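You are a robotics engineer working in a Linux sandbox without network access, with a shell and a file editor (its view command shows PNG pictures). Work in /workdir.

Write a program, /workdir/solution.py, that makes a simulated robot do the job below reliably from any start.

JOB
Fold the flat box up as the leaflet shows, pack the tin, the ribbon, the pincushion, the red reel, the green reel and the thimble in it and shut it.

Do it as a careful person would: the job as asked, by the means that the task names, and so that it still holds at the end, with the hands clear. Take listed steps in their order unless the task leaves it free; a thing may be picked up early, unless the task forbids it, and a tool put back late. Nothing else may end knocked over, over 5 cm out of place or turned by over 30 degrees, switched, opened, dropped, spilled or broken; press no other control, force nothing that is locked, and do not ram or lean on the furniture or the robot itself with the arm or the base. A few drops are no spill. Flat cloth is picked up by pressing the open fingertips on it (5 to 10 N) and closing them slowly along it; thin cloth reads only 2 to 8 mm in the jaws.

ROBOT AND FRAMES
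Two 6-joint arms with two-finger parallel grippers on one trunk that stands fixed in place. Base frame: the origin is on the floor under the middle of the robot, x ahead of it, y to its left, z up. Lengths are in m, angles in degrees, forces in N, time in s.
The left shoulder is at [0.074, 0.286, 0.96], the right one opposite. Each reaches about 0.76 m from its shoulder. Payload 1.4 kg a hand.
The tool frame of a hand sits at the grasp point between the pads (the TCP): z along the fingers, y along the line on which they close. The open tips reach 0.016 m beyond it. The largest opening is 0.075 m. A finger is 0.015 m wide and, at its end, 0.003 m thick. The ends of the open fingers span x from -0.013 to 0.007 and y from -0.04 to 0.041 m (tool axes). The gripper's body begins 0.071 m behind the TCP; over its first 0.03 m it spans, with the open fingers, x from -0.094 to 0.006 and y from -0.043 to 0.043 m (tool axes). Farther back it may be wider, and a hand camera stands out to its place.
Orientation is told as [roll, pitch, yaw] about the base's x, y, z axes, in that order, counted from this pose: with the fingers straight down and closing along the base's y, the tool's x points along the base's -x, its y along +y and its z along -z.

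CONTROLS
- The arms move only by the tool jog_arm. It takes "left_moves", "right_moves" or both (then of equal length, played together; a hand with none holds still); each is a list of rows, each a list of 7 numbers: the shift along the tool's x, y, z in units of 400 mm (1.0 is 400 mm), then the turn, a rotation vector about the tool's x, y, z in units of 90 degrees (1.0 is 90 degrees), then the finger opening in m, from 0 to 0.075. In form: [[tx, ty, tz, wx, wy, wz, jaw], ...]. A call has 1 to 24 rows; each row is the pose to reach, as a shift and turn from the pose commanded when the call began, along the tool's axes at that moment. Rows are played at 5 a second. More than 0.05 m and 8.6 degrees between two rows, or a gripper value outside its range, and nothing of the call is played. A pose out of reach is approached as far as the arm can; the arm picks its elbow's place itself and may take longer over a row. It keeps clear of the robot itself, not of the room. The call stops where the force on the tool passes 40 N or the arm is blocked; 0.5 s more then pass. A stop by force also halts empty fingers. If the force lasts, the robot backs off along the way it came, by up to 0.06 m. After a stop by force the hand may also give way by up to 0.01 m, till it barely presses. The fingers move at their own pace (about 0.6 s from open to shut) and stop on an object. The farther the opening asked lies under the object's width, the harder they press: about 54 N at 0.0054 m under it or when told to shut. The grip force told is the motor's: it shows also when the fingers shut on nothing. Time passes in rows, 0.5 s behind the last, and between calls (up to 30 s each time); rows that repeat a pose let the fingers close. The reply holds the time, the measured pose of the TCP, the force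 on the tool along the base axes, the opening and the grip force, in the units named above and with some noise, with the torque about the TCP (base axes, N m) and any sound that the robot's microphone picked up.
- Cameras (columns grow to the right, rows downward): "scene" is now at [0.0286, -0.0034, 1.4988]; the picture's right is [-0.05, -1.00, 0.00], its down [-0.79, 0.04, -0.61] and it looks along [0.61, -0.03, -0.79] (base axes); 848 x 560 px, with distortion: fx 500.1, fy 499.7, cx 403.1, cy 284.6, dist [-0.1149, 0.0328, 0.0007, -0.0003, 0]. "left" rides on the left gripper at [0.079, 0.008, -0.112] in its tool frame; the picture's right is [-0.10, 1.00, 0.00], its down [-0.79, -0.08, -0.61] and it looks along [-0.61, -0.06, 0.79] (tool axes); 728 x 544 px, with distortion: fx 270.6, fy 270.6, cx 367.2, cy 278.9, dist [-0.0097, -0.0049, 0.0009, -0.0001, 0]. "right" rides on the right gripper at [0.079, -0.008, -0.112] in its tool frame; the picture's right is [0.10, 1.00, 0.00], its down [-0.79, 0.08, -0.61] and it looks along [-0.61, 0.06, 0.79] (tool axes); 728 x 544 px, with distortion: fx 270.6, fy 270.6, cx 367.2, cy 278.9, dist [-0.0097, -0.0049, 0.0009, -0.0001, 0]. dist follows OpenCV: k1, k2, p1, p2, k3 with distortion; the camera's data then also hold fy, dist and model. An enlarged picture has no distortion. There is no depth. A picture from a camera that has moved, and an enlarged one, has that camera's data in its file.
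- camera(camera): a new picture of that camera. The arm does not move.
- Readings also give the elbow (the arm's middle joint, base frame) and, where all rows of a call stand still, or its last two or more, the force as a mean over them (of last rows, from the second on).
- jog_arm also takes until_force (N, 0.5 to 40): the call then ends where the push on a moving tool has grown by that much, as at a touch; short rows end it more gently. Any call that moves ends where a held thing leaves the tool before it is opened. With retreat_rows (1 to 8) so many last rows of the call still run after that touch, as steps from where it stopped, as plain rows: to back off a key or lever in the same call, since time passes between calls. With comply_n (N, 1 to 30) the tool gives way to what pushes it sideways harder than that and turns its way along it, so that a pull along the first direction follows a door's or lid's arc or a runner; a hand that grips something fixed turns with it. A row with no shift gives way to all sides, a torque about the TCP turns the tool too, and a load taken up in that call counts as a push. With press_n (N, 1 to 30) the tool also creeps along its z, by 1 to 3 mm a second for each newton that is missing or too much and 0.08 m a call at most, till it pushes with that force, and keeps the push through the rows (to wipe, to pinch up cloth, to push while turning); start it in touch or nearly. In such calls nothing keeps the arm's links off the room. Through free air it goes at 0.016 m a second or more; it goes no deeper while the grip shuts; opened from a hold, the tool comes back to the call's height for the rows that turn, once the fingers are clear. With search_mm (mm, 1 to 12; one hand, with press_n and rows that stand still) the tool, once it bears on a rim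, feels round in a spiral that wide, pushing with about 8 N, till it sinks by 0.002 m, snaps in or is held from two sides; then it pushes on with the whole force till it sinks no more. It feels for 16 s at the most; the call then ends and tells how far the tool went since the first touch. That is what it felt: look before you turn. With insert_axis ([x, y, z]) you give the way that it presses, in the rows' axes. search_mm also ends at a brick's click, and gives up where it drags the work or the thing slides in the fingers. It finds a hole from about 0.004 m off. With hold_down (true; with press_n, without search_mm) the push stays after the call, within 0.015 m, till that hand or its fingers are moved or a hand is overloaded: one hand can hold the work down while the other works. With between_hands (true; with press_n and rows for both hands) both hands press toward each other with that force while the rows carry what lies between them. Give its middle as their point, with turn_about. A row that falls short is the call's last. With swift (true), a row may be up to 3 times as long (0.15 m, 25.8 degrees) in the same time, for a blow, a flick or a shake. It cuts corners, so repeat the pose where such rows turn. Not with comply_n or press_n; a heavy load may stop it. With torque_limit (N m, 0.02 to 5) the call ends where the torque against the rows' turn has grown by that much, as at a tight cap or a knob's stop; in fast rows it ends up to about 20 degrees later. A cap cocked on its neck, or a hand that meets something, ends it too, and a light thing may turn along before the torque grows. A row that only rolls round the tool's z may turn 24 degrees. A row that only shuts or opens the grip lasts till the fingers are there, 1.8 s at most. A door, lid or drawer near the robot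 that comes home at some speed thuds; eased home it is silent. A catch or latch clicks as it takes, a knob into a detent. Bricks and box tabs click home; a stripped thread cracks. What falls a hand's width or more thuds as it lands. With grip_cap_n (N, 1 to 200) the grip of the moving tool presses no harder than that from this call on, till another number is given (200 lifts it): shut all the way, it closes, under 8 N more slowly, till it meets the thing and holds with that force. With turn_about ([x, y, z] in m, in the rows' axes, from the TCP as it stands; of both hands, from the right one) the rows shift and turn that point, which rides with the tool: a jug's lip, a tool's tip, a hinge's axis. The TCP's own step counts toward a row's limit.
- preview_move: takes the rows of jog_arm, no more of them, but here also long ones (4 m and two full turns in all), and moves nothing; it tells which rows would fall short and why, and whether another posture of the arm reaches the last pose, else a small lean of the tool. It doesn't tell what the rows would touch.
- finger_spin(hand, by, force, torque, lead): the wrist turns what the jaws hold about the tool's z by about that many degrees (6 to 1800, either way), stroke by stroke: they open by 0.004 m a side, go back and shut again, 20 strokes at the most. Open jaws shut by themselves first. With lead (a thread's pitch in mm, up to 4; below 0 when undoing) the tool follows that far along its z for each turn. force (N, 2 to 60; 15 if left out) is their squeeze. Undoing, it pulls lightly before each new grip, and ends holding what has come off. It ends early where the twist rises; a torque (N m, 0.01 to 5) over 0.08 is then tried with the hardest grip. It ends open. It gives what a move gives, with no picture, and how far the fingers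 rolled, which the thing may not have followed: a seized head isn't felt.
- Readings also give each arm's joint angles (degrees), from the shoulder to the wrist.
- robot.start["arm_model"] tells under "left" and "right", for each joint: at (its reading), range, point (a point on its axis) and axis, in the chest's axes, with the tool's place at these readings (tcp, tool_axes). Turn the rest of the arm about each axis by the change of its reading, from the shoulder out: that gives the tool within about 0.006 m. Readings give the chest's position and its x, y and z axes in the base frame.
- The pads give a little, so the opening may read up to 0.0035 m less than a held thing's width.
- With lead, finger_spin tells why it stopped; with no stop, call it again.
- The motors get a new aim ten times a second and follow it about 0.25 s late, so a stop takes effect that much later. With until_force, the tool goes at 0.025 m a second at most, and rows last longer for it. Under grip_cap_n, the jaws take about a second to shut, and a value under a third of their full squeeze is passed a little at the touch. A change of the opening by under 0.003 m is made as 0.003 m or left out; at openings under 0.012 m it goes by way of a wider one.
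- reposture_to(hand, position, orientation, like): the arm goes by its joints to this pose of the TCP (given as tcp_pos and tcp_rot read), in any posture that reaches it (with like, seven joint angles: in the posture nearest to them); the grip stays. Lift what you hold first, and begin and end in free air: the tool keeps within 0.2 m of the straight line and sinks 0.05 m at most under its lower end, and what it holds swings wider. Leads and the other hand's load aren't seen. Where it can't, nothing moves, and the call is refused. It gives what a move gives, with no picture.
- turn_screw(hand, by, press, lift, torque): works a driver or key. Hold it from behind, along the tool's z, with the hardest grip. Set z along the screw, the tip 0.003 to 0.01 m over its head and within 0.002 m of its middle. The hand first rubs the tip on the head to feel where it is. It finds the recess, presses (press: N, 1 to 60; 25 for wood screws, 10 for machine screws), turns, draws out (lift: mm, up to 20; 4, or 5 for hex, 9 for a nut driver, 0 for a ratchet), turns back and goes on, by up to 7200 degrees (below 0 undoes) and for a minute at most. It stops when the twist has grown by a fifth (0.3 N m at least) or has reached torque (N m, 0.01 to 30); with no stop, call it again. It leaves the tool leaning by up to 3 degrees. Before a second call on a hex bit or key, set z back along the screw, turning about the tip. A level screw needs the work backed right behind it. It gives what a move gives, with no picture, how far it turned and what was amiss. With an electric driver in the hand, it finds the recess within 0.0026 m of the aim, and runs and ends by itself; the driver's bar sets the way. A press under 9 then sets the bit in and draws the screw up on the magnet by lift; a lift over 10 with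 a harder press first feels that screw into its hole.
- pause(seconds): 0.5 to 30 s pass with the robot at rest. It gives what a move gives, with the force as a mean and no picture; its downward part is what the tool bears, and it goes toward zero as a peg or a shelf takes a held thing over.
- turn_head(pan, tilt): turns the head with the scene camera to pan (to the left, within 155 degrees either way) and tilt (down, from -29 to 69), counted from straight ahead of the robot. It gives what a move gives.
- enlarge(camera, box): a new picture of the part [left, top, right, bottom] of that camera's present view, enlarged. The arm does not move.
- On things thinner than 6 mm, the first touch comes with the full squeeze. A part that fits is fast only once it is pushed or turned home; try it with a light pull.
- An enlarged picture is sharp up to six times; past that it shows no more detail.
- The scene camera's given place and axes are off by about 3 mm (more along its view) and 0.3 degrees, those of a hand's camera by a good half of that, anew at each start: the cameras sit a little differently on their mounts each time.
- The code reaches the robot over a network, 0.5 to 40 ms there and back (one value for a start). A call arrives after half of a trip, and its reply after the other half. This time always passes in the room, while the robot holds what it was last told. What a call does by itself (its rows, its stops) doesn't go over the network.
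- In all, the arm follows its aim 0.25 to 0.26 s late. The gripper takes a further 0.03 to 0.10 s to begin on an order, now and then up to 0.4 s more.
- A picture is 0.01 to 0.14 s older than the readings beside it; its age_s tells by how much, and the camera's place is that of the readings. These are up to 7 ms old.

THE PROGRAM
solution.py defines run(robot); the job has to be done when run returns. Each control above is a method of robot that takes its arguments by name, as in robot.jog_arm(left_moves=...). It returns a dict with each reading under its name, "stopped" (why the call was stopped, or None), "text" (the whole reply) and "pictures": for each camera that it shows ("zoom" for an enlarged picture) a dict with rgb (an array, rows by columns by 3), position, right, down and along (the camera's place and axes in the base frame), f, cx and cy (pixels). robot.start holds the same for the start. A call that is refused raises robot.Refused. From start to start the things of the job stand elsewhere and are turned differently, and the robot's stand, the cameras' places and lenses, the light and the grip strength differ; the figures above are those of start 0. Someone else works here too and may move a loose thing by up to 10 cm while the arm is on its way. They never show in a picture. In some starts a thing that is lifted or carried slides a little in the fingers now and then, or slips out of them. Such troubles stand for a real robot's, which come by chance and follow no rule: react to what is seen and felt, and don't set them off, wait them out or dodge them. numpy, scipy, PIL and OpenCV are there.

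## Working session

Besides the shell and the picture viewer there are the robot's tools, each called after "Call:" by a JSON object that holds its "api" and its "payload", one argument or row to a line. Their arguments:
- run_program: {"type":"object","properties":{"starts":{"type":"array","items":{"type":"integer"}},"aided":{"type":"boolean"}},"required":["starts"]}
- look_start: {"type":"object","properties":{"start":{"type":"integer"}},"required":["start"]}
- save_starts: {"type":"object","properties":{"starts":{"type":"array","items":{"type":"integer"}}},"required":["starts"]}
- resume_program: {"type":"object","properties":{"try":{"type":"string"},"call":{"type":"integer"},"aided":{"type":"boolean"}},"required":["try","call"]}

Start 0 reads:
clock: 0.0
left_tcp_pos: [0.2688, 0.0506, 0.9502]
left_tcp_rot: [0.1, -0.4, -0.6]
left_contact_force: [0.1, -0.3, -0.7]
left_moment: [0.0, 0.03, -0.04]
left_grip_width: 0.075
left_finger_force: 0.0
left_joint angles: [44.8, 18.3, 0.0, 90.0, 71.5, 90.4, 44.2]
left_elbow: [0.133, 0.2269, 1.211]
right_tcp_pos: [0.2175, -0.507, 0.9892]
right_tcp_rot: [-0.5, 0.1, -0.5]
right_contact_force: [0.3, -0.2, 0.3]
right_moment: [-0.01, -0.02, -0.05]
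right_grip_width: 0.075
right_finger_force: 0.1
right_joint angles: [-45.5, 3.5, 0.0, 98.9, 77.3, 90.4, -45.1]
right_elbow: [0.0851, -0.326, 1.224]
chest position: [0.0, 0.0, 0.9601]
chest axes: [[1.0, -0.0004, 0.0], [0.0004, 1.0, 0.0], [0.0, 0.0, 1.0]]
head pan, tilt: [-2.6, 52.5]
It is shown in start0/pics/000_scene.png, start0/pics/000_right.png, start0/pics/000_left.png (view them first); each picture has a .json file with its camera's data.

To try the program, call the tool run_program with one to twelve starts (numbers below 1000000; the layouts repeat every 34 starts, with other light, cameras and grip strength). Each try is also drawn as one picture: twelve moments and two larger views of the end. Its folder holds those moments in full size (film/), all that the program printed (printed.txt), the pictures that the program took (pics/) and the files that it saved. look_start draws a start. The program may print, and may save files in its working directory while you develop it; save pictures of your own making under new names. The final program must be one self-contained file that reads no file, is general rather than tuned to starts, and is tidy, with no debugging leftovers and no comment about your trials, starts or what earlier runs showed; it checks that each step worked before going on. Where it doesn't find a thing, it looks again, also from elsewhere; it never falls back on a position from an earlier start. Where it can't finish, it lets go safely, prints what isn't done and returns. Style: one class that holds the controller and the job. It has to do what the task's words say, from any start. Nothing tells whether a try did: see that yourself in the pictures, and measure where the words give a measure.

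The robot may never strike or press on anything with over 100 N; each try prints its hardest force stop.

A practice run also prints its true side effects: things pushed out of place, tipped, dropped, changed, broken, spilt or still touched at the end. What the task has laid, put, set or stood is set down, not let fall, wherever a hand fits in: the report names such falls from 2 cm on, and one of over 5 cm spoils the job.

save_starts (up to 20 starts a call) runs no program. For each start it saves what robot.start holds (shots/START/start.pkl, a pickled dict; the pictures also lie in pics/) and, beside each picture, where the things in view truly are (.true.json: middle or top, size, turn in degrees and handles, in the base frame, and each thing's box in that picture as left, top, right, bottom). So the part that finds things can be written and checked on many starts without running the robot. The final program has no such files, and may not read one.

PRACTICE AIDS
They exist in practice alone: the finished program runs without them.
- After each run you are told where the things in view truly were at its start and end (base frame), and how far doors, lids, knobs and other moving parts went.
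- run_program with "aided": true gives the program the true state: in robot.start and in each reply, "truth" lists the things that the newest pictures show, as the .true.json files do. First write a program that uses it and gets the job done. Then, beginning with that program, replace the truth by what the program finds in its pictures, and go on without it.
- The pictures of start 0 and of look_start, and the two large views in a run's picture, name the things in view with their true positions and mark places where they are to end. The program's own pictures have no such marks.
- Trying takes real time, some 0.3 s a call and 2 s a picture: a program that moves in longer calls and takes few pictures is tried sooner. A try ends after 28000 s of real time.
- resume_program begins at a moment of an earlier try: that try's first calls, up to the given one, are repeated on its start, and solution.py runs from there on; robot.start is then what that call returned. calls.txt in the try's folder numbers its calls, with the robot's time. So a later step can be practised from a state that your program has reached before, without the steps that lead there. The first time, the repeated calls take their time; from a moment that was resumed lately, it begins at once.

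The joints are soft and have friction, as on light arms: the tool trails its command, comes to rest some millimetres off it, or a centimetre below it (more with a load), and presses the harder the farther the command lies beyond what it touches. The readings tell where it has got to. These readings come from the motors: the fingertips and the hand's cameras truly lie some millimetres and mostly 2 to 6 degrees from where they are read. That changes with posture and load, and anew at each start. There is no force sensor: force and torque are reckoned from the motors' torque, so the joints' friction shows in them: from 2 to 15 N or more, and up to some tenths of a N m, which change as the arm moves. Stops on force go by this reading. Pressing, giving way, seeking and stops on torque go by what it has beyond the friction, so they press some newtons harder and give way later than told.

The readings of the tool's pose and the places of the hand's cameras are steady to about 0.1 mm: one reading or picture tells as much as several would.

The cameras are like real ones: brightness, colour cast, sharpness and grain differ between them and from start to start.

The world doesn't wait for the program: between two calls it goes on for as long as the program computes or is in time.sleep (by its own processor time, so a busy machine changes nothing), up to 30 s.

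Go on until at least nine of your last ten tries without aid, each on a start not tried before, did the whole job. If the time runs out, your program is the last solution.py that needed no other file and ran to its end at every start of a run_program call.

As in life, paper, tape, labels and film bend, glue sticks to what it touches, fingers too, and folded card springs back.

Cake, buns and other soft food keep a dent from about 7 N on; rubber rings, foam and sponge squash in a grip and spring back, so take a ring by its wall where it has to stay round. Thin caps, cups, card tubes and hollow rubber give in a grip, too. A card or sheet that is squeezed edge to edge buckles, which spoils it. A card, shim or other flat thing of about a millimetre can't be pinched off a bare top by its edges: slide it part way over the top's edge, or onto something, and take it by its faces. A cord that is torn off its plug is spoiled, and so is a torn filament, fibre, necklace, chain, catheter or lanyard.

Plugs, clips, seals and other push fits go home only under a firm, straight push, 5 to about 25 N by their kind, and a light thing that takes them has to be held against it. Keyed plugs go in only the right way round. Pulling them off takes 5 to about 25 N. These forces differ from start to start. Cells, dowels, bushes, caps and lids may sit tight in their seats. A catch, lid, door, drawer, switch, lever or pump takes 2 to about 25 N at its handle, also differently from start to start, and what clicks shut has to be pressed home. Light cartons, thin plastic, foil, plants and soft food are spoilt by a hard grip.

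```bash
cd /workdir; ls -laR . | head -50; cat start0/pics/*.json; nproc; free -g; python3 -V; pip list 2>/dev/null
```

```text
.:
total 16
drwxr-xr-x  4 agent agent 4096 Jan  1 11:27 .
drwxr-xr-x 22 root  root  4096 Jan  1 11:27 ..
drwxr-xr-x  2 agent agent 4096 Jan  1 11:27 pics
drwxr-xr-x  3 agent agent 4096 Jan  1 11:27 start0

./pics:
total 8
drwxr-xr-x 2 agent agent 4096 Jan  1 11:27 .
drwxr-xr-x 4 agent agent 4096 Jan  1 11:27 ..

./start0:
total 12
drwxr-xr-x 3 agent agent 4096 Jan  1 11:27 .
drwxr-xr-x 4 agent agent 4096 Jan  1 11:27 ..
drwxr-xr-x 2 agent agent 4096 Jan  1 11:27 pics

./start0/pics:
total 1696
drwxr-xr-x 2 agent agent   4096 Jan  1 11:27 .
drwxr-xr-x 3 agent agent   4096 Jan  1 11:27 ..
-rw-r--r-- 1 agent agent    275 Jan  1  1970 000_left.json
-rw-r--r-- 1 agent agent 569568 Jan  1  1970 000_left.png
-rw-r--r-- 1 agent agent    278 Jan  1  1970 000_right.json
-rw-r--r-- 1 agent agent 438980 Jan  1  1970 000_right.png
-rw-r--r-- 1 agent agent    278 Jan  1  1970 000_scene.json
-rw-r--r-- 1 agent agent 696730 Jan  1  1970 000_scene.png
{"position": [0.1897, 0.0594, 1.0623], "right": [0.1088, 0.994, 0.0027], "down": [0.7821, -0.0873, 0.617], "along": [0.6136, -0.065, -0.787], "f": 270.6, "cx": 367.2, "cy": 278.9, "fy": 270.6, "dist": [-0.0097, -0.0049, 0.0009, -0.0001, 0], "model": "radial", "age_s": 0.099}{"position": [0.1387, -0.5138, 1.1015], "right": [-0.0882, 0.996, -0.0085], "down": [0.7896, 0.0751, 0.6091], "along": [0.6073, 0.047, -0.7931], "f": 270.6, "cx": 367.2, "cy": 278.9, "fy": 270.6, "dist": [-0.0097, -0.0049, 0.0009, -0.0001, 0], "model": "radial", "age_s": 0.073}{"position": [0.0286, -0.0034, 1.4988], "right": [-0.0461, -0.9989, 0.0], "down": [-0.792, 0.0366, -0.6094], "along": [0.6088, -0.0281, -0.7929], "f": 500.1, "cx": 403.1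, "cy": 284.6, "fy": 499.7, "dist": [-0.1149, 0.0328, 0.0007, -0.0003, 0], "model": "radial", "age_s": 0.103}2
               total        used        free      shared  buff/cache   available
Mem:               3           0           3           0           0           3
Swap:              0           0           0
Python 3.13.15
```

View /workdir/start0/pics/000_scene.png

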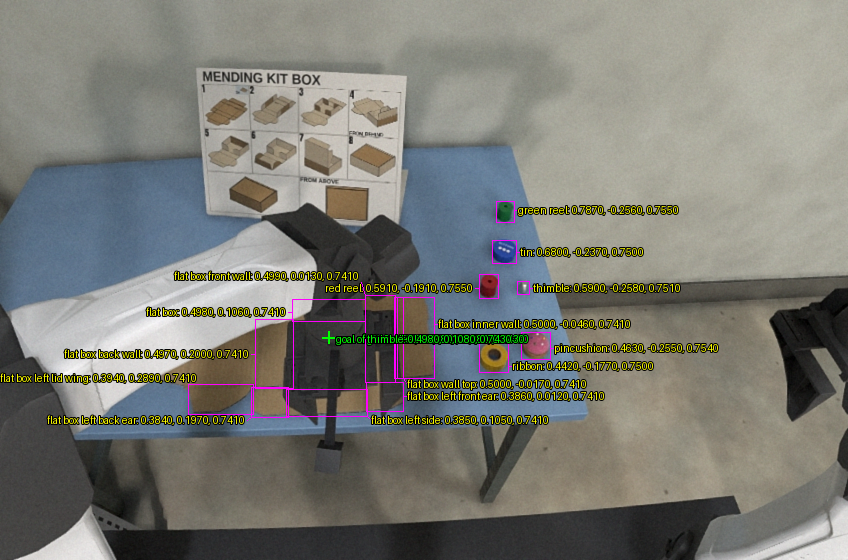

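View /workdir/start0/pics/000_right.png

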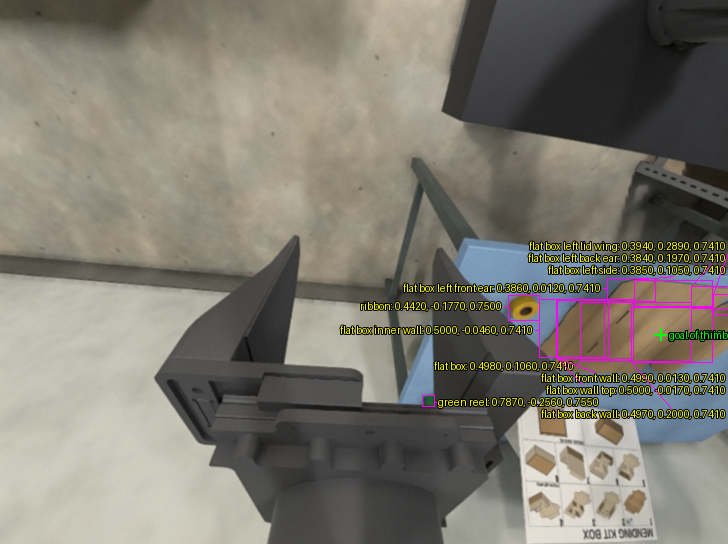

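View /workdir/start0/pics/000_left.png

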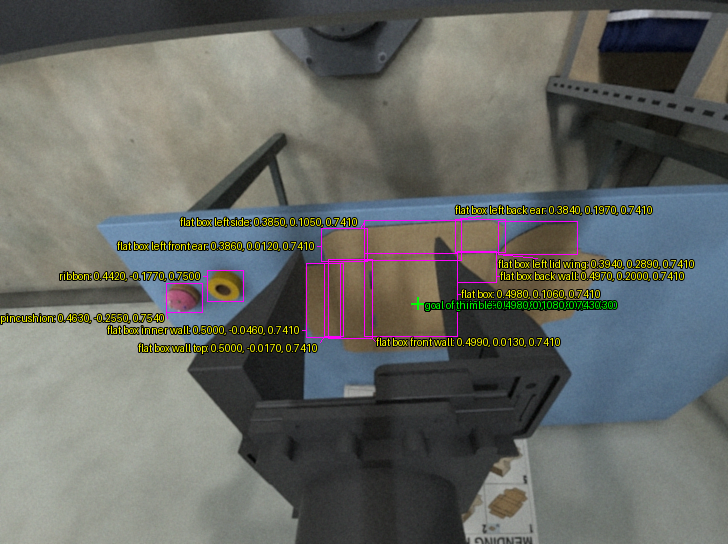

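Call:
{"api": "save_starts", "payload": {
  "starts": [0,1,2,3,4,5,6,7,8,9,10,11,12,13,14,15,16,17,18,19]
}}

```text
shots/0: start.pkl, pics/000_scene.true.json, pics/000_right.true.json, pics/000_left.true.json
shots/1: start.pkl, pics/000_scene.true.json, pics/000_right.true.json, pics/000_left.true.json
shots/2: start.pkl, pics/000_scene.true.json, pics/000_right.true.json, pics/000_left.true.json
shots/3: start.pkl, pics/000_scene.true.json, pics/000_right.true.json, pics/000_left.true.json
shots/4: start.pkl, pics/000_scene.true.json, pics/000_right.true.json, pics/000_left.true.json
shots/5: start.pkl, pics/000_scene.true.json, pics/000_right.true.json, pics/000_left.true.json
shots/6: start.pkl, pics/000_scene.true.json, pics/000_right.true.json, pics/000_left.true.json
shots/7: start.pkl, pics/000_scene.true.json, pics/000_right.true.json, pics/000_left.true.json
shots/8: start.pkl, pics/000_scene.true.json, pics/000_right.true.json, pics/000_left.true.json
shots/9: start.pkl, pics/000_scene.true.json, pics/000_right.true.json, pics/000_left.true.json
shots/10: start.pkl, pics/000_scene.true.json, pics/000_right.true.json, pics/000_left.true.json
shots/11: start.pkl, pics/000_scene.true.json, pics/000_right.true.json, pics/000_left.true.json
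shots/12: start.pkl, pics/000_scene.true.json, pics/000_right.true.json, pics/000_left.true.json
shots/13: start.pkl, pics/000_scene.true.json, pics/000_right.true.json, pics/000_left.true.json
shots/14: start.pkl, pics/000_scene.true.json, pics/000_right.true.json, pics/000_left.true.json
shots/15: start.pkl, pics/000_scene.true.json, pics/000_right.true.json, pics/000_left.true.json
shots/16: start.pkl, pics/000_scene.true.json, pics/000_right.true.json, pics/000_left.true.json
shots/17: start.pkl, pics/000_scene.true.json, pics/000_right.true.json, pics/000_left.true.json
shots/18: start.pkl, pics/000_scene.true.json, pics/000_right.true.json, pics/000_left.true.json
shots/19: start.pkl, pics/000_scene.true.json, pics/000_right.true.json, pics/000_left.true.json
```

```bash
cd /workdir; ls -R shots/0; cat shots/0/pics/000_scene.true.json; python3 -c "
import pickle
d=pickle.load(open('shots/0/start.pkl','rb'))
for k,v in d.items():
    if k=='pictures':
        for c,p in v.items(): print(c,{a:(b if a!='rgb' else b.shape) for a,b in p.items()})
    else: print(k,':',v)
"; python3 -c "
import numpy, scipy, cv2, PIL; print(numpy.__version__, scipy.__version__, cv2.__version__, PIL.__version__)
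import matplotlib"
```

```text
shots/0:
pics
start.pkl

shots/0/pics:
000_left.json
000_left.png
000_left.true.json
000_right.json
000_right.png
000_right.true.json
000_scene.json
000_scene.png
000_scene.true.json
{"time_s": 0.0, "things": [{"name": "flat box", "centre": [0.498, 0.106, 0.741], "size": [0.173, 0.133, 0.003], "yaw": 1.0, "tilt": 0, "foot_top_z": [0.74, 0.743], "box": [292, 299, 365, 321]}, {"name": "tin", "centre": [0.68, -0.237, 0.75], "size": [0.048, 0.048, 0.02], "yaw": -122.0, "tilt": 0, "foot_top_z": [0.74, 0.76], "box": [492, 240, 516, 263]}, {"name": "flat box inside", "top": [0.498, 0.108, 0.743], "size": [0.146, 0.096], "yaw": 1.0}, {"name": "ribbon", "centre": [0.442, -0.177, 0.75], "size": [0.046, 0.046, 0.02], "yaw": -116.0, "tilt": 0, "foot_top_z": [0.74, 0.76], "box": [479, 343, 508, 372]}, {"name": "pincushion", "centre": [0.463, -0.255, 0.754], "size": [0.046, 0.046, 0.028], "yaw": -79.0, "tilt": 0, "foot_top_z": [0.74, 0.768], "box": [521, 332, 550, 359]}, {"name": "red reel", "centre": [0.591, -0.191, 0.755], "size": [0.032, 0.031, 0.03], "yaw": -8.0, "tilt": 0, "foot_top_z": [0.74, 0.77], "box": [479, 274, 498, 298]}, {"name": "green reel", "centre": [0.787, -0.256, 0.755], "size": [0.032, 0.031, 0.03], "yaw": 93.0, "tilt": 0, "foot_top_z": [0.74, 0.77], "box": [496, 201, 514, 222]}, {"name": "thimble", "centre": [0.59, -0.258, 0.751], "size": [0.02, 0.02, 0.023], "yaw": 76.0, "tilt": 0, "foot_top_z": [0.74, 0.763], "box": [517, 281, 529, 294]}, {"name": "flat box left front ear", "centre": [0.386, 0.012, 0.741], "handles": [[0.397, -0.01, 0.741]], "moves": "turns", "axis": [-1.0, -0.01, 0.0], "pivot": [0.385, 0.041, 0.741], "now": -0.0, "shut_open": [90.0, 0.0], "box": [366, 382, 403, 411]}, {"name": "flat box left side", "centre": [0.385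, 0.105, 0.741], "moves": "turns", "axis": [-0.01, 1.0, 0.0], "pivot": [0.412, 0.105, 0.741], "now": -0.0, "shut_open": [90.0, 0.0], "box": [286, 389, 367, 416]}, {"name": "flat box left back ear", "centre": [0.384, 0.197, 0.741], "handles": [[0.394, 0.22, 0.741]], "moves": "turns", "axis": [1.0, 0.01, 0.0], "pivot": [0.383, 0.168, 0.741], "now": 0.0, "shut_open": [90.0, 0.0], "box": [251, 387, 288, 417]}, {"name": "flat box front wall", "centre": [0.499, 0.013, 0.741], "moves": "turns", "axis": [-1.0, -0.01, 0.0], "pivot": [0.499, 0.04, 0.741], "now": -0.0, "shut_open": [90.0, 0.0], "box": [365, 295, 395, 382]}, {"name": "flat box wall top", "centre": [0.5, -0.017, 0.741], "moves": "turns", "axis": [-1.0, -0.01, 0.0], "pivot": [0.5, -0.013, 0.741], "now": -0.0, "shut_open": [90.0, 0.0], "box": [394, 297, 403, 378]}, {"name": "flat box inner wall", "centre": [0.5, -0.046, 0.741], "handles": [[0.501, -0.064, 0.741]], "moves": "turns", "axis": [-1.0, -0.01, 0.0], "pivot": [0.5, -0.02, 0.741], "now": -0.0, "shut_open": [90.0, 0.0], "box": [397, 297, 434, 378]}, {"name": "flat box left lid wing", "centre": [0.394, 0.289, 0.741], "handles": [[0.376, 0.302, 0.741]], "moves": "turns", "axis": [-0.01, 1.0, 0.0], "pivot": [0.413, 0.286, 0.741], "now": 0.0, "shut_open": [90.0, 0.0], "box": [188, 384, 253, 414]}, {"name": "flat box back wall", "centre": [0.497, 0.2, 0.741], "moves": "turns", "axis": [1.0, 0.01, 0.0], "pivot": [0.497, 0.173, 0.741], "now": -0.0, "shut_open": [90.0, 0.0], "box": [255, 319, 293, 388]}]}stopped : None
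text : clock: 0.0
left_tcp_pos: [0.2688, 0.0506, 0.9502]
left_tcp_rot: [0.1, -0.4, -0.6]
left_contact_force: [0.1, -0.3, -0.7]
left_moment: [0.0, 0.03, -0.04]
left_grip_width: 0.075
left_finger_force: 0.0
left_joint angles: [44.8, 18.3, 0.0, 90.0, 71.5, 90.4, 44.2]
left_elbow: [0.133, 0.2269, 1.211]
right_tcp_pos: [0.2175, -0.507, 0.9892]
right_tcp_rot: [-0.5, 0.1, -0.5]
right_contact_force: [0.3, -0.2, 0.3]
right_moment: [-0.01, -0.02, -0.05]
right_grip_width: 0.075
right_finger_force: 0.1
right_joint angles: [-45.5, 3.5, 0.0, 98.9, 77.3, 90.4, -45.1]
right_elbow: [0.0851, -0.326, 1.224]
chest position: [0.0, 0.0, 0.9601]
chest axes: [[1.0, -0.0004, 0.0], [0.0004, 1.0, 0.0], [0.0, 0.0, 1.0]]
head pan, tilt: [-2.6, 52.5]
clock : 0.0
left_tcp_pos : [0.2688, 0.0506, 0.9502]
left_tcp_rot : [0.1, -0.4, -0.6]
left_contact_force : [0.1, -0.3, -0.7]
left_moment : [0.0, 0.03, -0.04]
left_grip_width : 0.075
left_finger_force : 0.0
left_joint angles : [44.8, 18.3, 0.0, 90.0, 71.5, 90.4, 44.2]
left_elbow : [0.133, 0.2269, 1.211]
right_tcp_pos : [0.2175, -0.507, 0.9892]
right_tcp_rot : [-0.5, 0.1, -0.5]
right_contact_force : [0.3, -0.2, 0.3]
right_moment : [-0.01, -0.02, -0.05]
right_grip_width : 0.075
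right_finger_force : 0.1
right_joint angles : [-45.5, 3.5, 0.0, 98.9, 77.3, 90.4, -45.1]
right_elbow : [0.0851, -0.326, 1.224]
chest position : [0.0, 0.0, 0.9601]
chest axes : [[1.0, -0.0004, 0.0], [0.0004, 1.0, 0.0], [0.0, 0.0, 1.0]]
head pan, tilt : [-2.6, 52.5]
scene {'position': array([ 0.0286, -0.0034,  1.4988]), 'right': array([-0.0461, -0.9989,  0.    ]), 'down': array([-0.792 ,  0.0366, -0.6094]), 'along': array([ 0.6088, -0.0281, -0.7929]), 'f': 500.1, 'cx': 403.1, 'cy': 284.6, 'fy': 499.7, 'dist': array([-0.1149,  0.0328,  0.0007, -0.0003,  0.    ]), 'model': 'radial', 'age_s': 0.103, 'rgb': (560, 848, 3)}
right {'position': array([ 0.1387, -0.5138,  1.1015]), 'right': array([-0.0882,  0.996 , -0.0085]), 'down': array([0.7896, 0.0751, 0.6091]), 'along': array([ 0.6073,  0.047 , -0.7931]), 'f': 270.6, 'cx': 367.2, 'cy': 278.9, 'fy': 270.6, 'dist': array([-0.0097, -0.0049,  0.0009, -0.0001,  0.    ]), 'model': 'radial', 'age_s': 0.073, 'rgb': (544, 728, 3)}
left {'position': array([0.1897, 0.0594, 1.0623]), 'right': array([0.1088, 0.994 , 0.0027]), 'down': array([ 0.7821, -0.0873,  0.617 ]), 'along': array([ 0.6136, -0.065 , -0.787 ]), 'f': 270.6, 'cx': 367.2, 'cy': 278.9, 'fy': 270.6, 'dist': array([-0.0097, -0.0049,  0.0009, -0.0001,  0.    ]), 'model': 'radial', 'age_s': 0.099, 'rgb': (544, 728, 3)}
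arm_model : {'left': {'at': [44.81, 18.31, 0.0, 89.95, 71.52, 90.4, 44.21], 'range': [[-148.0, 173.0], [-88.0, 118.0], [0.0, 0.0], [2.0, 175.0], [-88.0, 88.0], [2.0, 178.0], [-118.0, 118.0]], 'point': [[0.06, 0.3, -0.0409], [0.0742, 0.2859, 0.0], [0.0742, 0.2859, 0.0], [0.133, 0.2275, 0.2506], [0.3114, 0.0502, 0.2309], [0.3396, 0.0222, 0.157], [0.3119, 0.0501, 0.1216]], 'axis': [[0.0, 0.0, -1.0], [0.7048, 0.7094, 0.0], [0.0, 0.0, 0.0], [0.7048, 0.7094, 0.0], [0.7048, 0.7094, 0.0], [0.7094, -0.7048, 0.0039], [-0.0076, -0.0022, 1.0]], 'slides': [False, False, False, False, False, False, False], 'tcp': [0.2689, 0.0509, -0.0098], 'tool_axes': [[-0.9999, 0.0104, -0.0076], [0.0104, 0.9999, 0.0023], [0.0076, 0.0022, -1.0]]}, 'right': {'at': [-45.55, 3.45, 0.0, 98.93, 77.34, 90.4, -45.06], 'range': [[-148.0, 173.0], [-88.0, 118.0], [0.0, 0.0], [2.0, 175.0], [-88.0, 88.0], [2.0, 178.0], [-118.0, 118.0]], 'point': [[0.06, -0.3, -0.0409], [0.074, -0.3143, 0.0], [0.074, -0.3143, 0.0], [0.0852, -0.3256, 0.2635], [0.2618, -0.5056, 0.2696], [0.2896, -0.5341, 0.1958], [0.2619, -0.5062, 0.1603]], 'axis': [[0.0, 0.0, 1.0], [0.7138, 0.7003, 0.0], [0.0, 0.0, 0.0], [0.7138, 0.7003, 0.0], [0.7138, 0.7003, 0.0], [-0.7003, 0.7138, -0.0049], [-0.0016, -0.0084, -1.0]], 'slides': [False, False, False, False, False, False, False], 'tcp': [0.2177, -0.5069, 0.0294], 'tool_axes': [[-1.0, 0.0086, 0.0015], [0.0086, 0.9999, -0.0084], [-0.0016, -0.0084, -1.0]]}}
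2.3.5 1.16.1 4.12.0 12.3.0Traceback (most recent call last):
  File "<string>", line 3, in <module>
    import matplotlib
ModuleNotFoundError: No module named 'matplotlib'
```

```bash
cd /workdir; mkdir -p tmp; cat > montage.py <<'E'
import sys,cv2,numpy as np
def montage(files,out,cols=3,w=None):
    ims=[cv2.imread(f) if isinstance(f,str) else f for f in files]
    if w is None: w=ims[0].shape[1]
    h=int(ims[0].shape[0]*w/ims[0].shape[1])
    o=[]
    for f,i in zip(files,ims):
        i=cv2.resize(i,(w,h),interpolation=cv2.INTER_AREA if i.shape[1]>w else cv2.INTER_CUBIC)
        if isinstance(f,str): cv2.putText(i,f[-32:],(3,14),0,0.45,(0,255,255),1)
        o.append(i)
    while len(o)%cols: o.append(np.zeros_like(o[0]))
    cv2.imwrite(out,np.vstack([np.hstack(o[i:i+cols]) for i in range(0,len(o),cols)]))
if __name__=='__main__':
    montage(sys.argv[4:],sys.argv[1],int(sys.argv[2]),int(sys.argv[3]))
E
python3 montage.py tmp/m1.png 3 660 shots/{0..8}/pics/000_scene.png; python3 montage.py tmp/m2.png 3 660 shots/{9..17}/pics/000_scene.png
```

```text
(no output)
```

View /workdir/tmp/m1.png

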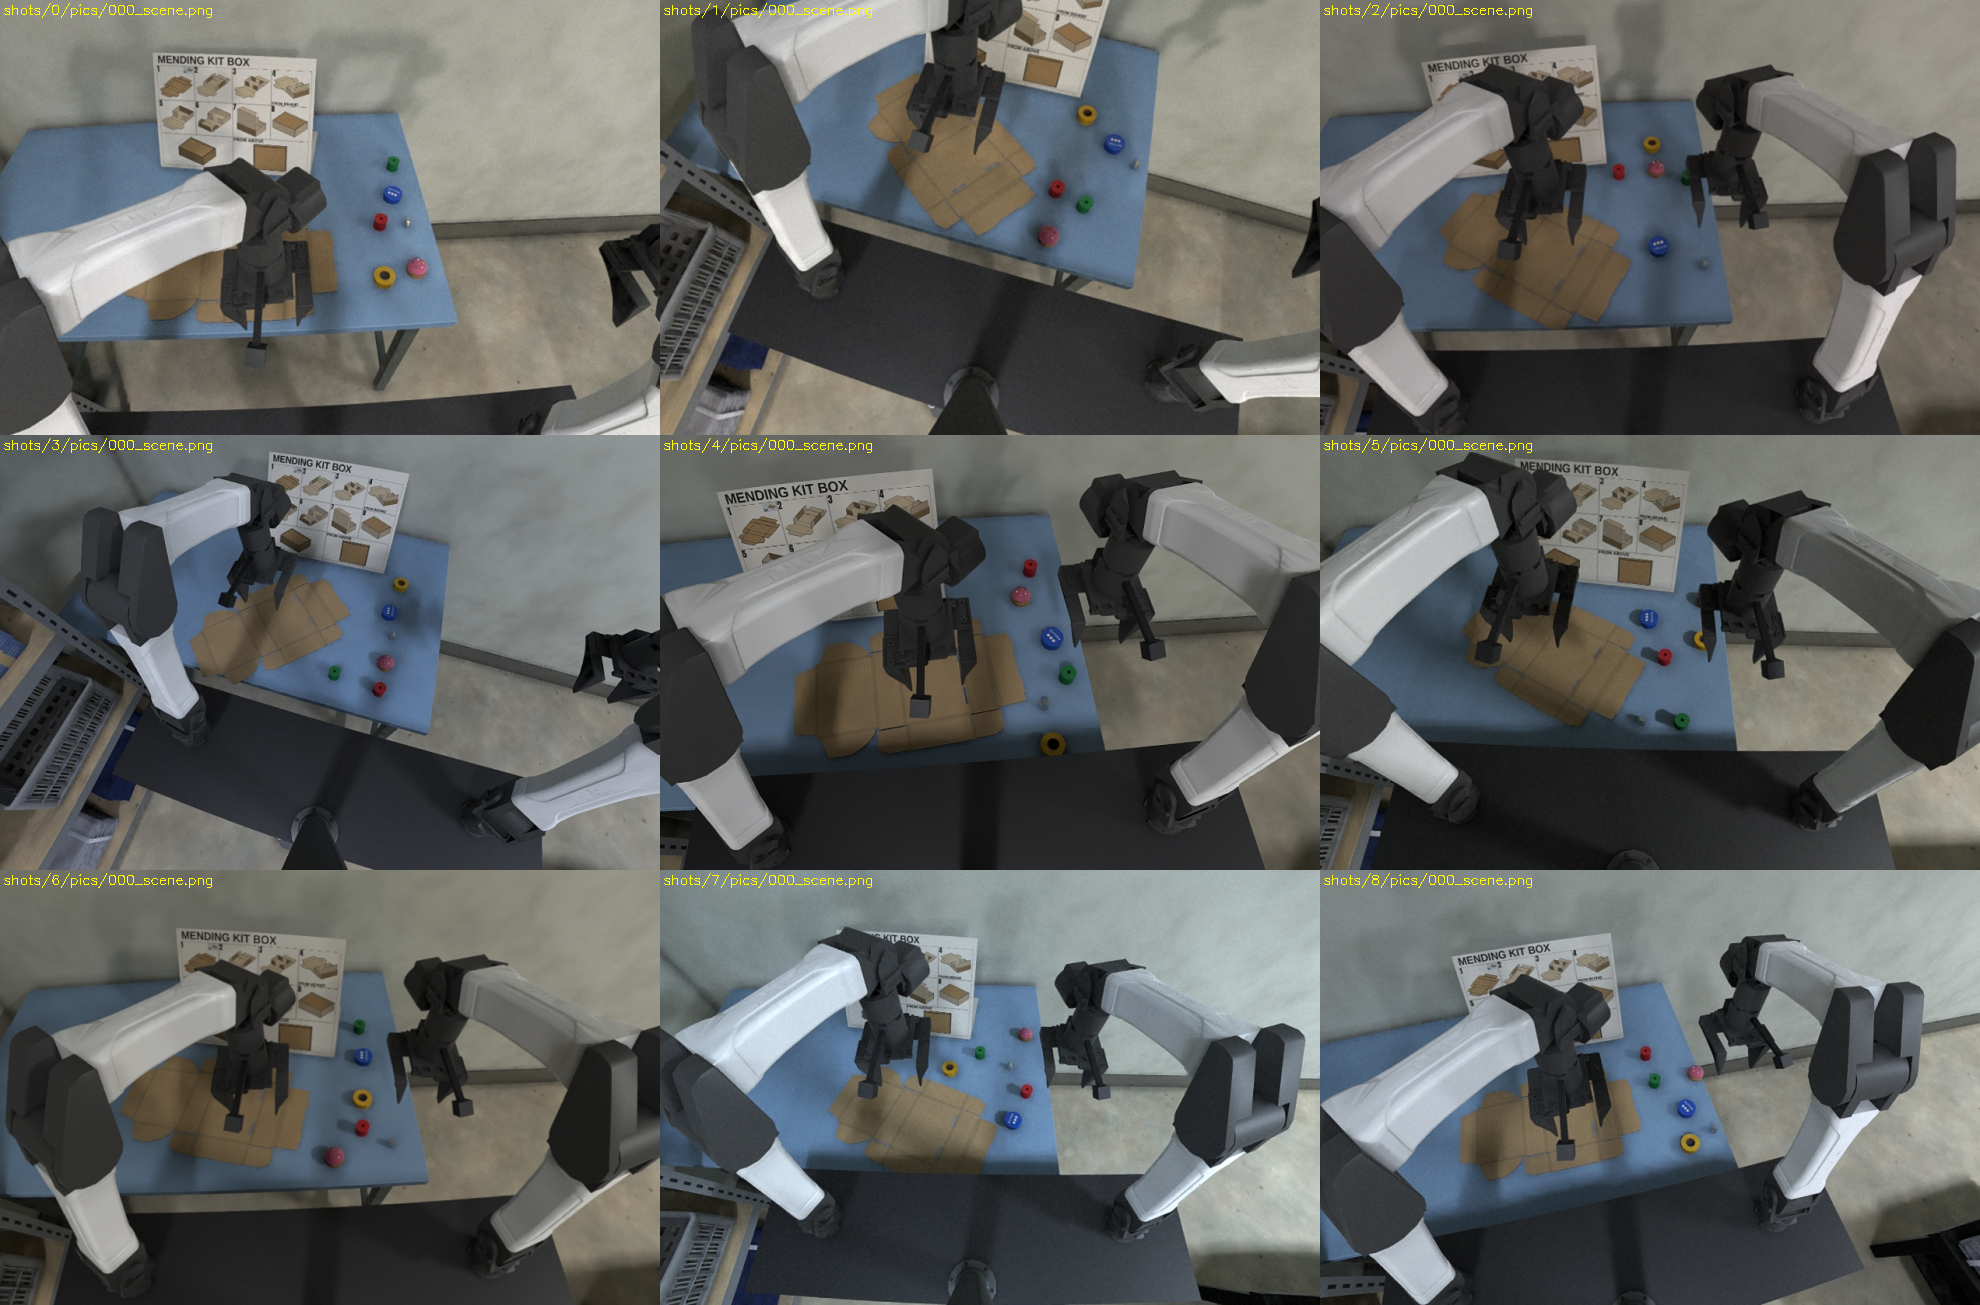

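View /workdir/tmp/m2.png

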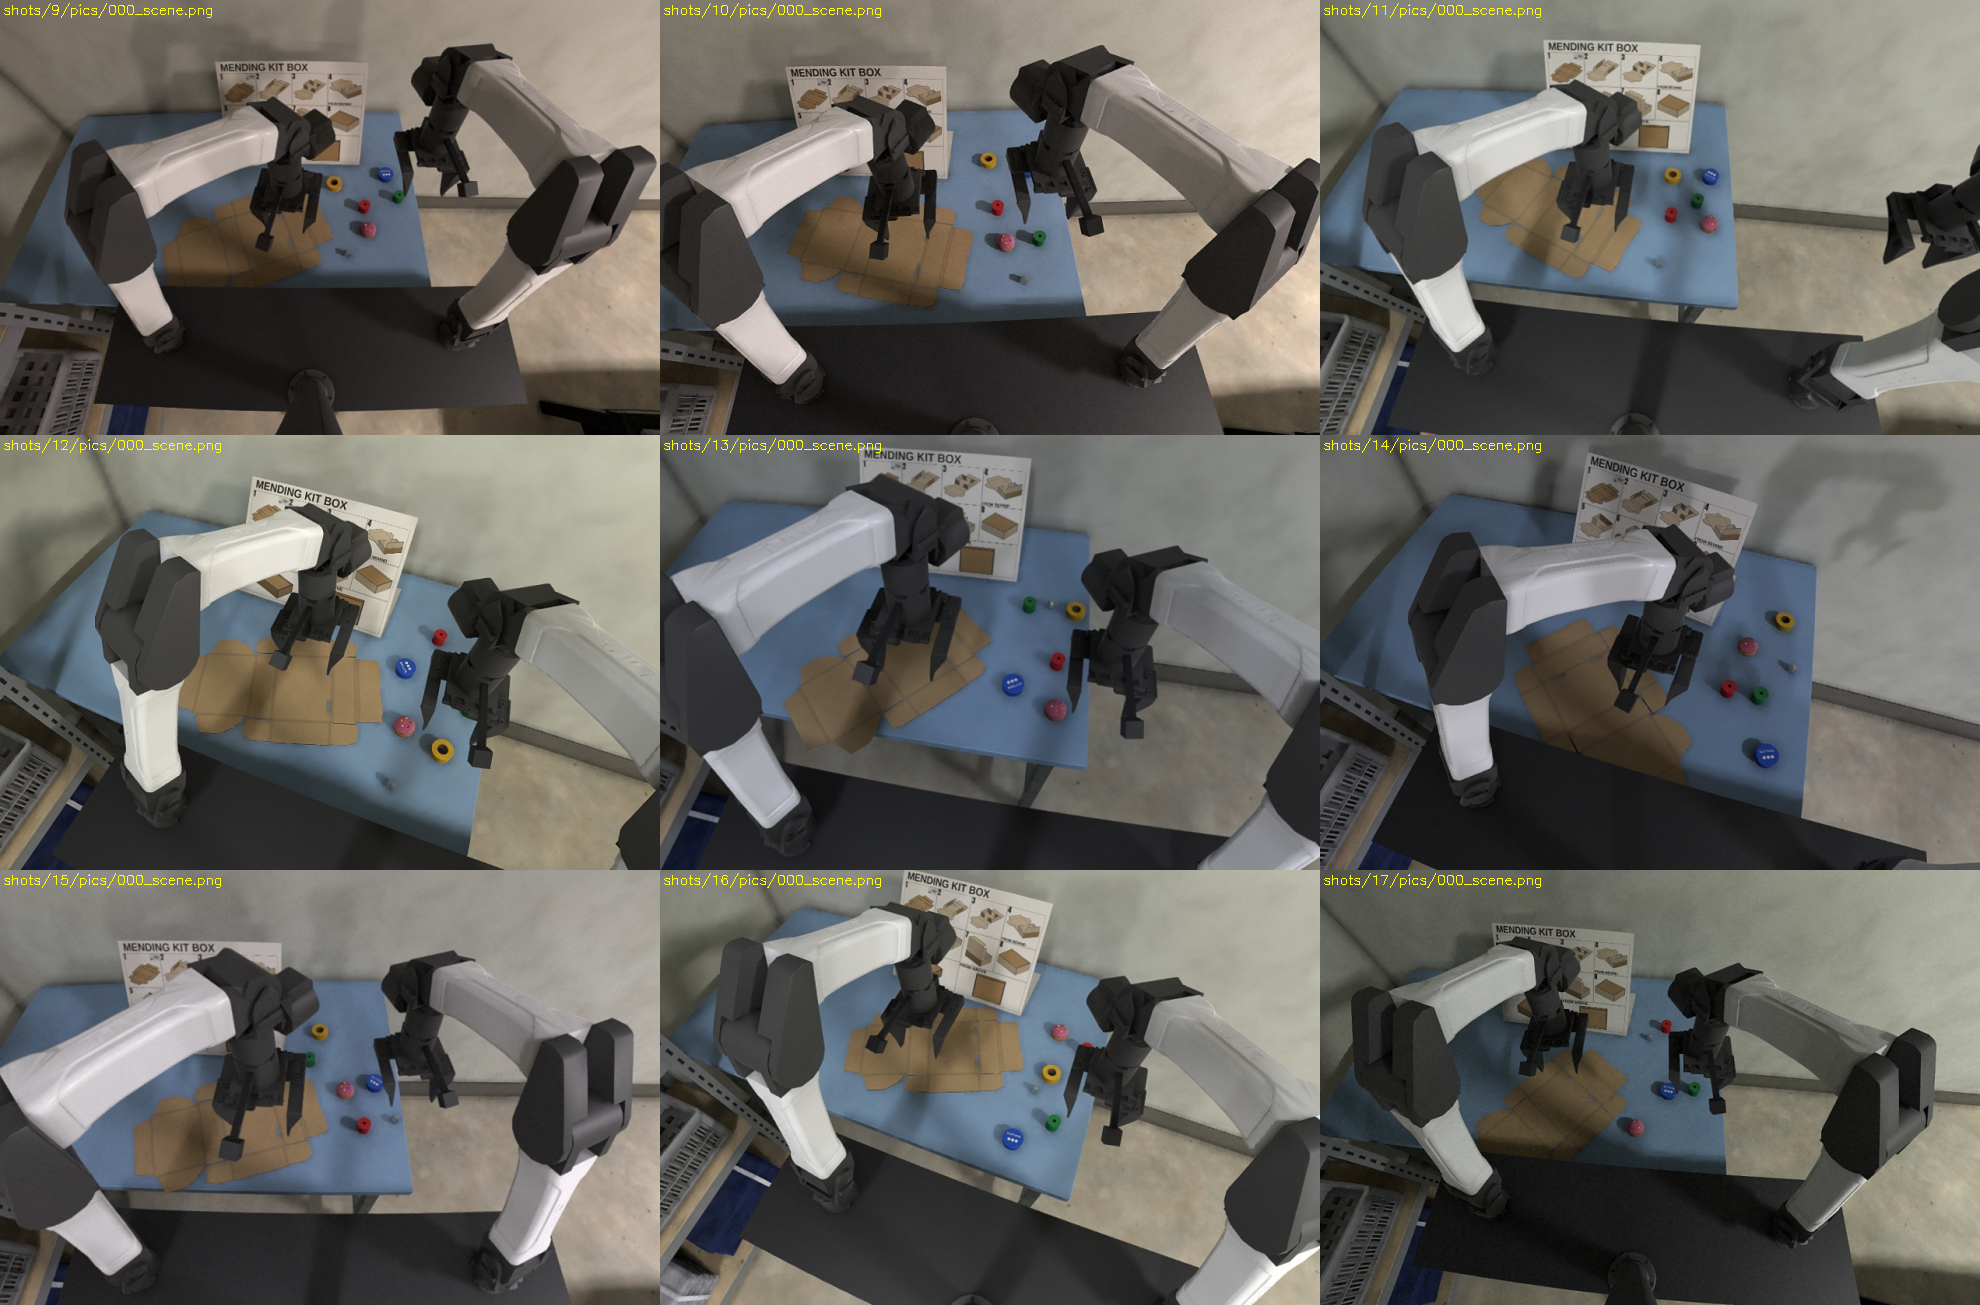

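```bash
cd /workdir; cat > tab.py <<'E'
import json,pickle,glob,sys
for s in sorted(int(x.split('/')[1]) for x in glob.glob('shots/*')):
    T={}
    for c in ['scene','left','right']:
        for t in json.load(open(f'shots/{s}/pics/000_{c}.true.json'))['things']: T[t['name']]=t
    d=pickle.load(open(f'shots/{s}/start.pkl','rb'))
    b=T.get('flat box',{})
    print(s,b.get('centre'),b.get('size'),b.get('yaw'),' '.join(f"{n[:3]}:{T[n]['centre'][0]:.2f},{T[n]['centre'][1]:.2f}" for n in ['tin','ribbon','pincushion','red reel','green reel','thimble'] if n in T),'chest',d['chest position'][2],[n for n in T if not n.startswith('flat box') and n not in ['tin','ribbon','pincushion','red reel','green reel','thimble']])
E
python3 tab.py
cat > solution.py <<'E'
import numpy as np, pickle
def run(robot):
    r=robot.enlarge(camera='scene',box=[190,60,415,230])
    print(r['text'])
    r=robot.enlarge(camera='scene',box=[198,80,310,135])
    r=robot.enlarge(camera='scene',box=[295,80,410,140])
    r=robot.enlarge(camera='scene',box=[198,125,310,180])
    r=robot.enlarge(camera='scene',box=[295,125,410,180])
    r=robot.enlarge(camera='scene',box=[200,165,410,230])
    rows=[[0,0.1*i,0,0,0,0,0.075] for i in range(1,11)]
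    print(robot.preview_move(left_moves=rows)['text'])
    r=robot.jog_arm(left_moves=rows)
    print(r['text'], r.keys(), r['pictures'].keys())
    r=robot.camera(camera='scene')
    print(r['text'],r.get('truth'))
    r=robot.enlarge(camera='scene',box=[140,250,460,440])
E
```

```text
0 [0.498, 0.106, 0.741] [0.173, 0.133, 0.003] 1.0 tin:0.68,-0.24 rib:0.44,-0.18 pin:0.46,-0.26 red:0.59,-0.19 gre:0.79,-0.26 thi:0.59,-0.26 chest 0.9601 []
1 [0.425, 0.167, 0.741] [0.173, 0.133, 0.003] -37.0 tin:0.57,-0.18 rib:0.63,-0.10 pin:0.29,-0.07 red:0.41,-0.07 gre:0.39,-0.13 thi:0.53,-0.23 chest 0.9601 []
2 [0.399, 0.187, 0.741] [0.173, 0.133, 0.003] -29.0 tin:0.41,-0.07 rib:0.74,-0.07 pin:0.65,-0.08 red:0.64,0.02 gre:0.61,-0.16 thi:0.36,-0.17 chest 0.96 []
3 [0.461, 0.24, 0.741] [0.173, 0.133, 0.003] 45.0 tin:0.56,-0.05 rib:0.68,-0.07 pin:0.40,-0.07 red:0.31,-0.07 gre:0.32,0.05 thi:0.49,-0.08 chest 0.96 []
4 [0.366, 0.056, 0.741] [0.173, 0.133, 0.003] 6.0 tin:0.44,-0.20 rib:0.21,-0.17 pin:0.56,-0.15 red:0.64,-0.18 gre:0.35,-0.22 thi:0.29,-0.16 chest 0.9599 []
5 [0.407, 0.174, 0.741] [0.173, 0.133, 0.003] -27.0 tin:0.52,-0.03 rib:0.46,-0.16 pin:0.58,-0.18 red:0.41,-0.07 gre:0.25,-0.10 thi:0.25,-0.01 chest 0.9601 []
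6 [0.442, 0.18, 0.741] [0.173, 0.133, 0.003] -13.0 tin:0.58,-0.16 rib:0.45,-0.14 pin:0.30,-0.06 red:0.36,-0.13 gre:0.68,-0.16 thi:0.33,-0.20 chest 0.9598 []
7 [0.314, 0.131, 0.741] [0.173, 0.133, 0.003] -22.0 tin:0.34,-0.10 rib:0.50,0.08 pin:0.64,-0.16 red:0.42,-0.15 gre:0.56,-0.01 thi:0.51,-0.10 chest 0.96 []
8 [0.423, 0.067, 0.741] [0.173, 0.133, 0.003] 0.0 tin:0.37,-0.24 rib:0.28,-0.22 pin:0.47,-0.30 red:0.57,-0.18 gre:0.47,-0.18 thi:0.30,-0.29 chest 0.9598 []
9 [0.342, 0.133, 0.741] [0.173, 0.133, 0.003] 21.0 tin:0.54,-0.23 rib:0.51,-0.07 pin:0.35,-0.16 red:0.42,-0.15 gre:0.46,-0.26 thi:0.28,-0.10 chest 0.96 []
10 [0.382, 0.175, 0.741] [0.173, 0.133, 0.003] -12.0 tin:0.61,-0.18 rib:0.65,-0.07 pin:0.38,-0.10 red:0.48,-0.08 gre:0.39,-0.18 thi:0.28,-0.13 chest 0.96 []
11 [0.438, 0.22, 0.741] [0.173, 0.133, 0.003] -23.0 tin:0.61,-0.16 rib:0.60,-0.05 pin:0.45,-0.15 red:0.46,-0.05 gre:0.51,-0.12 thi:0.33,-0.02 chest 0.9601 []
12 [0.418, 0.2, 0.741] [0.173, 0.133, 0.003] 18.0 tin:0.55,-0.01 rib:0.37,-0.13 pin:0.40,-0.04 red:0.67,-0.07 gre:0.49,-0.17 thi:0.27,-0.05 chest 0.9598 []
13 [0.478, 0.24, 0.741] [0.173, 0.133, 0.003] 47.0 tin:0.44,-0.00 rib:0.67,-0.13 pin:0.40,-0.10 red:0.51,-0.09 gre:0.67,-0.02 thi:0.68,-0.07 chest 0.9601 []
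14 [0.336, 0.217, 0.741] [0.173, 0.133, 0.003] 138.0 tin:0.29,-0.18 rib:0.65,-0.19 pin:0.55,-0.11 red:0.42,-0.08 gre:0.42,-0.15 thi:0.52,-0.22 chest 0.96 []
15 [0.41, 0.162, 0.741] [0.173, 0.133, 0.003] 17.0 tin:0.52,-0.15 rib:0.69,-0.01 pin:0.50,-0.08 red:0.39,-0.12 gre:0.59,0.02 thi:0.41,-0.20 chest 0.9599 []
16 [0.52, 0.267, 0.741] [0.173, 0.133, 0.003] 23.0 tin:0.32,0.04 rib:0.52,0.00 pin:0.67,0.01 red:0.63,-0.07 gre:0.39,-0.04 thi:0.47,0.03 chest 0.96 []
17 [0.357, 0.23, 0.741] [0.173, 0.133, 0.003] 51.0 tin:0.41,-0.06 rib:0.52,-0.16 pin:0.29,0.02 red:0.64,-0.05 gre:0.42,-0.13 thi:0.60,0.00 chest 0.96 []
18 [0.461, 0.174, 0.741] [0.173, 0.133, 0.003] 27.0 tin:0.49,-0.19 rib:0.57,-0.22 pin:0.31,-0.17 red:0.52,-0.07 gre:0.63,-0.14 thi:0.36,-0.23 chest 0.9602 []
19 [0.356, 0.097, 0.741] [0.173, 0.133, 0.003] -3.0 tin:0.46,-0.15 rib:0.54,-0.12 pin:0.61,-0.04 red:0.58,-0.21 gre:0.69,-0.07 thi:0.32,-0.17 chest 0.9601 []
```

Call:
{"api": "run_program", "payload": {
  "starts": [0],
  "aided": true
}}

```text
start 0: the program ran to its end; ended at 3 s after 10 calls; force stops 0; side effects: none; picture: runs/002_start0/film.png
truly, at the start (base frame, m): flat box middle [0.498, 0.106, 0.741], turned 1.0 degrees; tin middle [0.68, -0.237, 0.75], turned -122.0 degrees; flat box inside top [0.498, 0.108, 0.743], turned 1.0 degrees; ribbon middle [0.442, -0.177, 0.75], turned -116.0 degrees; pincushion middle [0.463, -0.255, 0.754], turned -79.0 degrees; red reel middle [0.591, -0.191, 0.755], turned -8.0 degrees; green reel middle [0.787, -0.256, 0.755], turned 93.0 degrees; thimble middle [0.59, -0.258, 0.751], turned 76.0 degrees; flat box left front ear middle [0.386, 0.012, 0.741], turned to -0.0 degrees (shut 90.0, open 0.0); flat box left side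 middle [0.385, 0.105, 0.741], turned to -0.0 degrees (shut 90.0, open 0.0); flat box left back ear middle [0.384, 0.197, 0.741], turned to 0.0 degrees (shut 90.0, open 0.0); flat box front wall middle [0.499, 0.013, 0.741], turned to -0.0 degrees (shut 90.0, open 0.0); flat box wall top middle [0.5, -0.017, 0.741], turned to -0.0 degrees (shut 90.0, open 0.0); flat box inner wall middle [0.5, -0.046, 0.741], turned to -0.0 degrees (shut 90.0, open 0.0); flat box left lid wing middle [0.394, 0.289, 0.741], turned to 0.0 degrees (shut 90.0, open 0.0); flat box back wall middle [0.497, 0.2, 0.741], turned to -0.0 degrees (shut 90.0, open 0.0)
truly, at the end (base frame, m): flat box middle [0.498, 0.106, 0.741], turned 1.0 degrees; tin middle [0.68, -0.237, 0.75], turned -122.0 degrees; flat box inside top [0.498, 0.108, 0.743], turned 1.0 degrees; ribbon middle [0.442, -0.177, 0.75], turned -116.0 degrees; pincushion middle [0.463, -0.255, 0.754], turned -79.0 degrees; red reel middle [0.591, -0.191, 0.755], turned -8.0 degrees; green reel middle [0.787, -0.256, 0.755], turned 93.0 degrees; thimble middle [0.59, -0.258, 0.751], turned 76.0 degrees; flat box left lid wing middle [0.394, 0.289, 0.741], turned to 0.0 degrees (shut 90.0, open 0.0); flat box lid flap middle [0.494, 0.371, 0.741], turned to 0.0 degrees (shut 90.0, open 0.0); flat box left back ear middle [0.384, 0.197, 0.741], turned to 0.0 degrees (shut 90.0, open 0.0); flat box lid middle [0.495, 0.288, 0.741], turned to -0.0 degrees (shut 90.0, open 0.0); flat box back wall middle [0.497, 0.2, 0.741], turned to -0.0 degrees (shut 90.0, open 0.0); flat box left side middle [0.385, 0.105, 0.741], turned to -0.0 degrees (shut 90.0, open 0.0); flat box right lid wing middle [0.597, 0.292, 0.741], turned to 0.0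 degrees (shut 90.0, open 0.0)
truly, parts that move: flat box left front ear turns from 90 (shut) to 0 (open) degrees: -0 at the start, -0 to -0 on the way, -0 at the end; flat box left side turns from 90 (shut) to 0 (open) degrees: -0 at the start, -0 to -0 on the way, -0 at the end; flat box left back ear turns from 90 (shut) to 0 (open) degrees: 0 at the start, 0 to 0 on the way, 0 at the end; flat box front wall turns from 90 (shut) to 0 (open) degrees: -0 at the start, -0 to -0 on the way, -0 at the end; flat box wall top turns from 90 (shut) to 0 (open) degrees: -0 at the start, -0 to -0 on the way, -0 at the end; flat box inner wall turns from 90 (shut) to 0 (open) degrees: -0 at the start, -0 to -0 on the way, -0 at the end; flat box left lid wing turns from 90 (shut) to 0 (open) degrees: 0 at the start, 0 to 0 on the way, 0 at the end; flat box back wall turns from 90 (shut) to 0 (open) degrees: -0 at the start, -0 to -0 on the way, -0 at the end
'pictures']) dict_keys([])
taken [{'name': 'flat box', 'centre': [0.498, 0.106, 0.741], 'size': [0.173, 0.133, 0.003], 'yaw': 1.0, 'tilt': 0, 'foot_top_z': [0.74, 0.743]}, {'name': 'tin', 'centre': [0.68, -0.237, 0.75], 'size': [0.048, 0.048, 0.02], 'yaw': -122.0, 'tilt': 0, 'foot_top_z': [0.74, 0.76]}, {'name': 'flat box inside', 'top': [0.498, 0.108, 0.743], 'size': [0.146, 0.096], 'yaw': 1.0}, {'name': 'ribbon', 'centre': [0.442, -0.177, 0.75], 'size': [0.046, 0.046, 0.02], 'yaw': -116.0, 'tilt': 0, 'foot_top_z': [0.74, 0.76]}, {'name': 'pincushion', 'centre': [0.463, -0.255, 0.754], 'size': [0.046, 0.046, 0.028], 'yaw': -79.0, 'tilt': 0, 'foot_top_z': [0.74, 0.768]}, {'name': 'red reel', 'centre': [0.591, -0.191, 0.755], 'size': [0.032, 0.031, 0.03], 'yaw': -8.0, 'tilt': 0, 'foot_top_z': [0.74, 0.77]}, {'name': 'green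 reel', 'centre': [0.787, -0.256, 0.755], 'size': [0.032, 0.031, 0.03], 'yaw': 93.0, 'tilt': 0, 'foot_top_z': [0.74, 0.77]}, {'name': 'thimble', 'centre': [0.59, -0.258, 0.751], 'size': [0.02, 0.02, 0.023], 'yaw': 76.0, 'tilt': 0, 'foot_top_z': [0.74, 0.763]}, {'name': 'flat box left lid wing', 'centre': [0.394, 0.289, 0.741], 'handles': [[0.376, 0.302, 0.741]], 'moves': 'turns', 'axis': [-0.01, 1.0, 0.0], 'pivot': [0.413, 0.286, 0.741], 'now': 0.0, 'shut_open': [90.0, 0.0]}, {'name': 'flat box lid flap', 'centre': [0.494, 0.371, 0.741], 'handles': [[0.494, 0.386, 0.741]], 'moves': 'turns', 'axis': [1.0, 0.01, 0.0], 'pivot': [0.494, 0.349, 0.741], 'now': 0.0, 'shut_open': [90.0, 0.0]}, {'name': 'flat box left back ear', 'centre': [0.384, 0.197, 0.741], 'handles': [[0.394, 0.22, 0.741]], 'moves': 'turns', 'axis': [1.0, 0.01, 0.0], 'pivot': [0.383, 0.168, 0.741], 'now': 0.0, 'shut_open': [90.0, 0.0]}, {'name': 'flat box lid', 'centre': [0.495, 0.288, 0.741], 'moves': 'turns', 'axis': [1.0, 0.01, 0.0], 'pivot': [0.496, 0.226, 0.741], 'now': -0.0, 'shut_open': [90.0, 0.0]}, {'name': 'flat box back wall', 'centre': [0.497, 0.2, 0.741], 'moves': 'turns', 'axis': [1.0, 0.01, 0.0], 'pivot': [0.497, 0.173, 0.741], 'now': -0.0, 'shut_open': [90.0, 0.0]}, {'name': 'flat box left side', 'centre': [0.385, 0.105, 0.741], 'moves': 'turns', 'axis': [-0.01, 1.0, 0.0], 'pivot': [0.412, 0.105, 0.741], 'now': -0.0, 'shut_open': [90.0, 0.0]}, {'name': 'flat box right lid wing', 'centre': [0.597, 0.292, 0.741], 'handles': [[0.614, 0.305, 0.741]], 'moves': 'turns', 'axis': [0.01, -1.0, 0.0], 'pivot': [0.577, 0.289, 0.741], 'now': 0.0, 'shut_open': [90.0, 0.0]}]
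```

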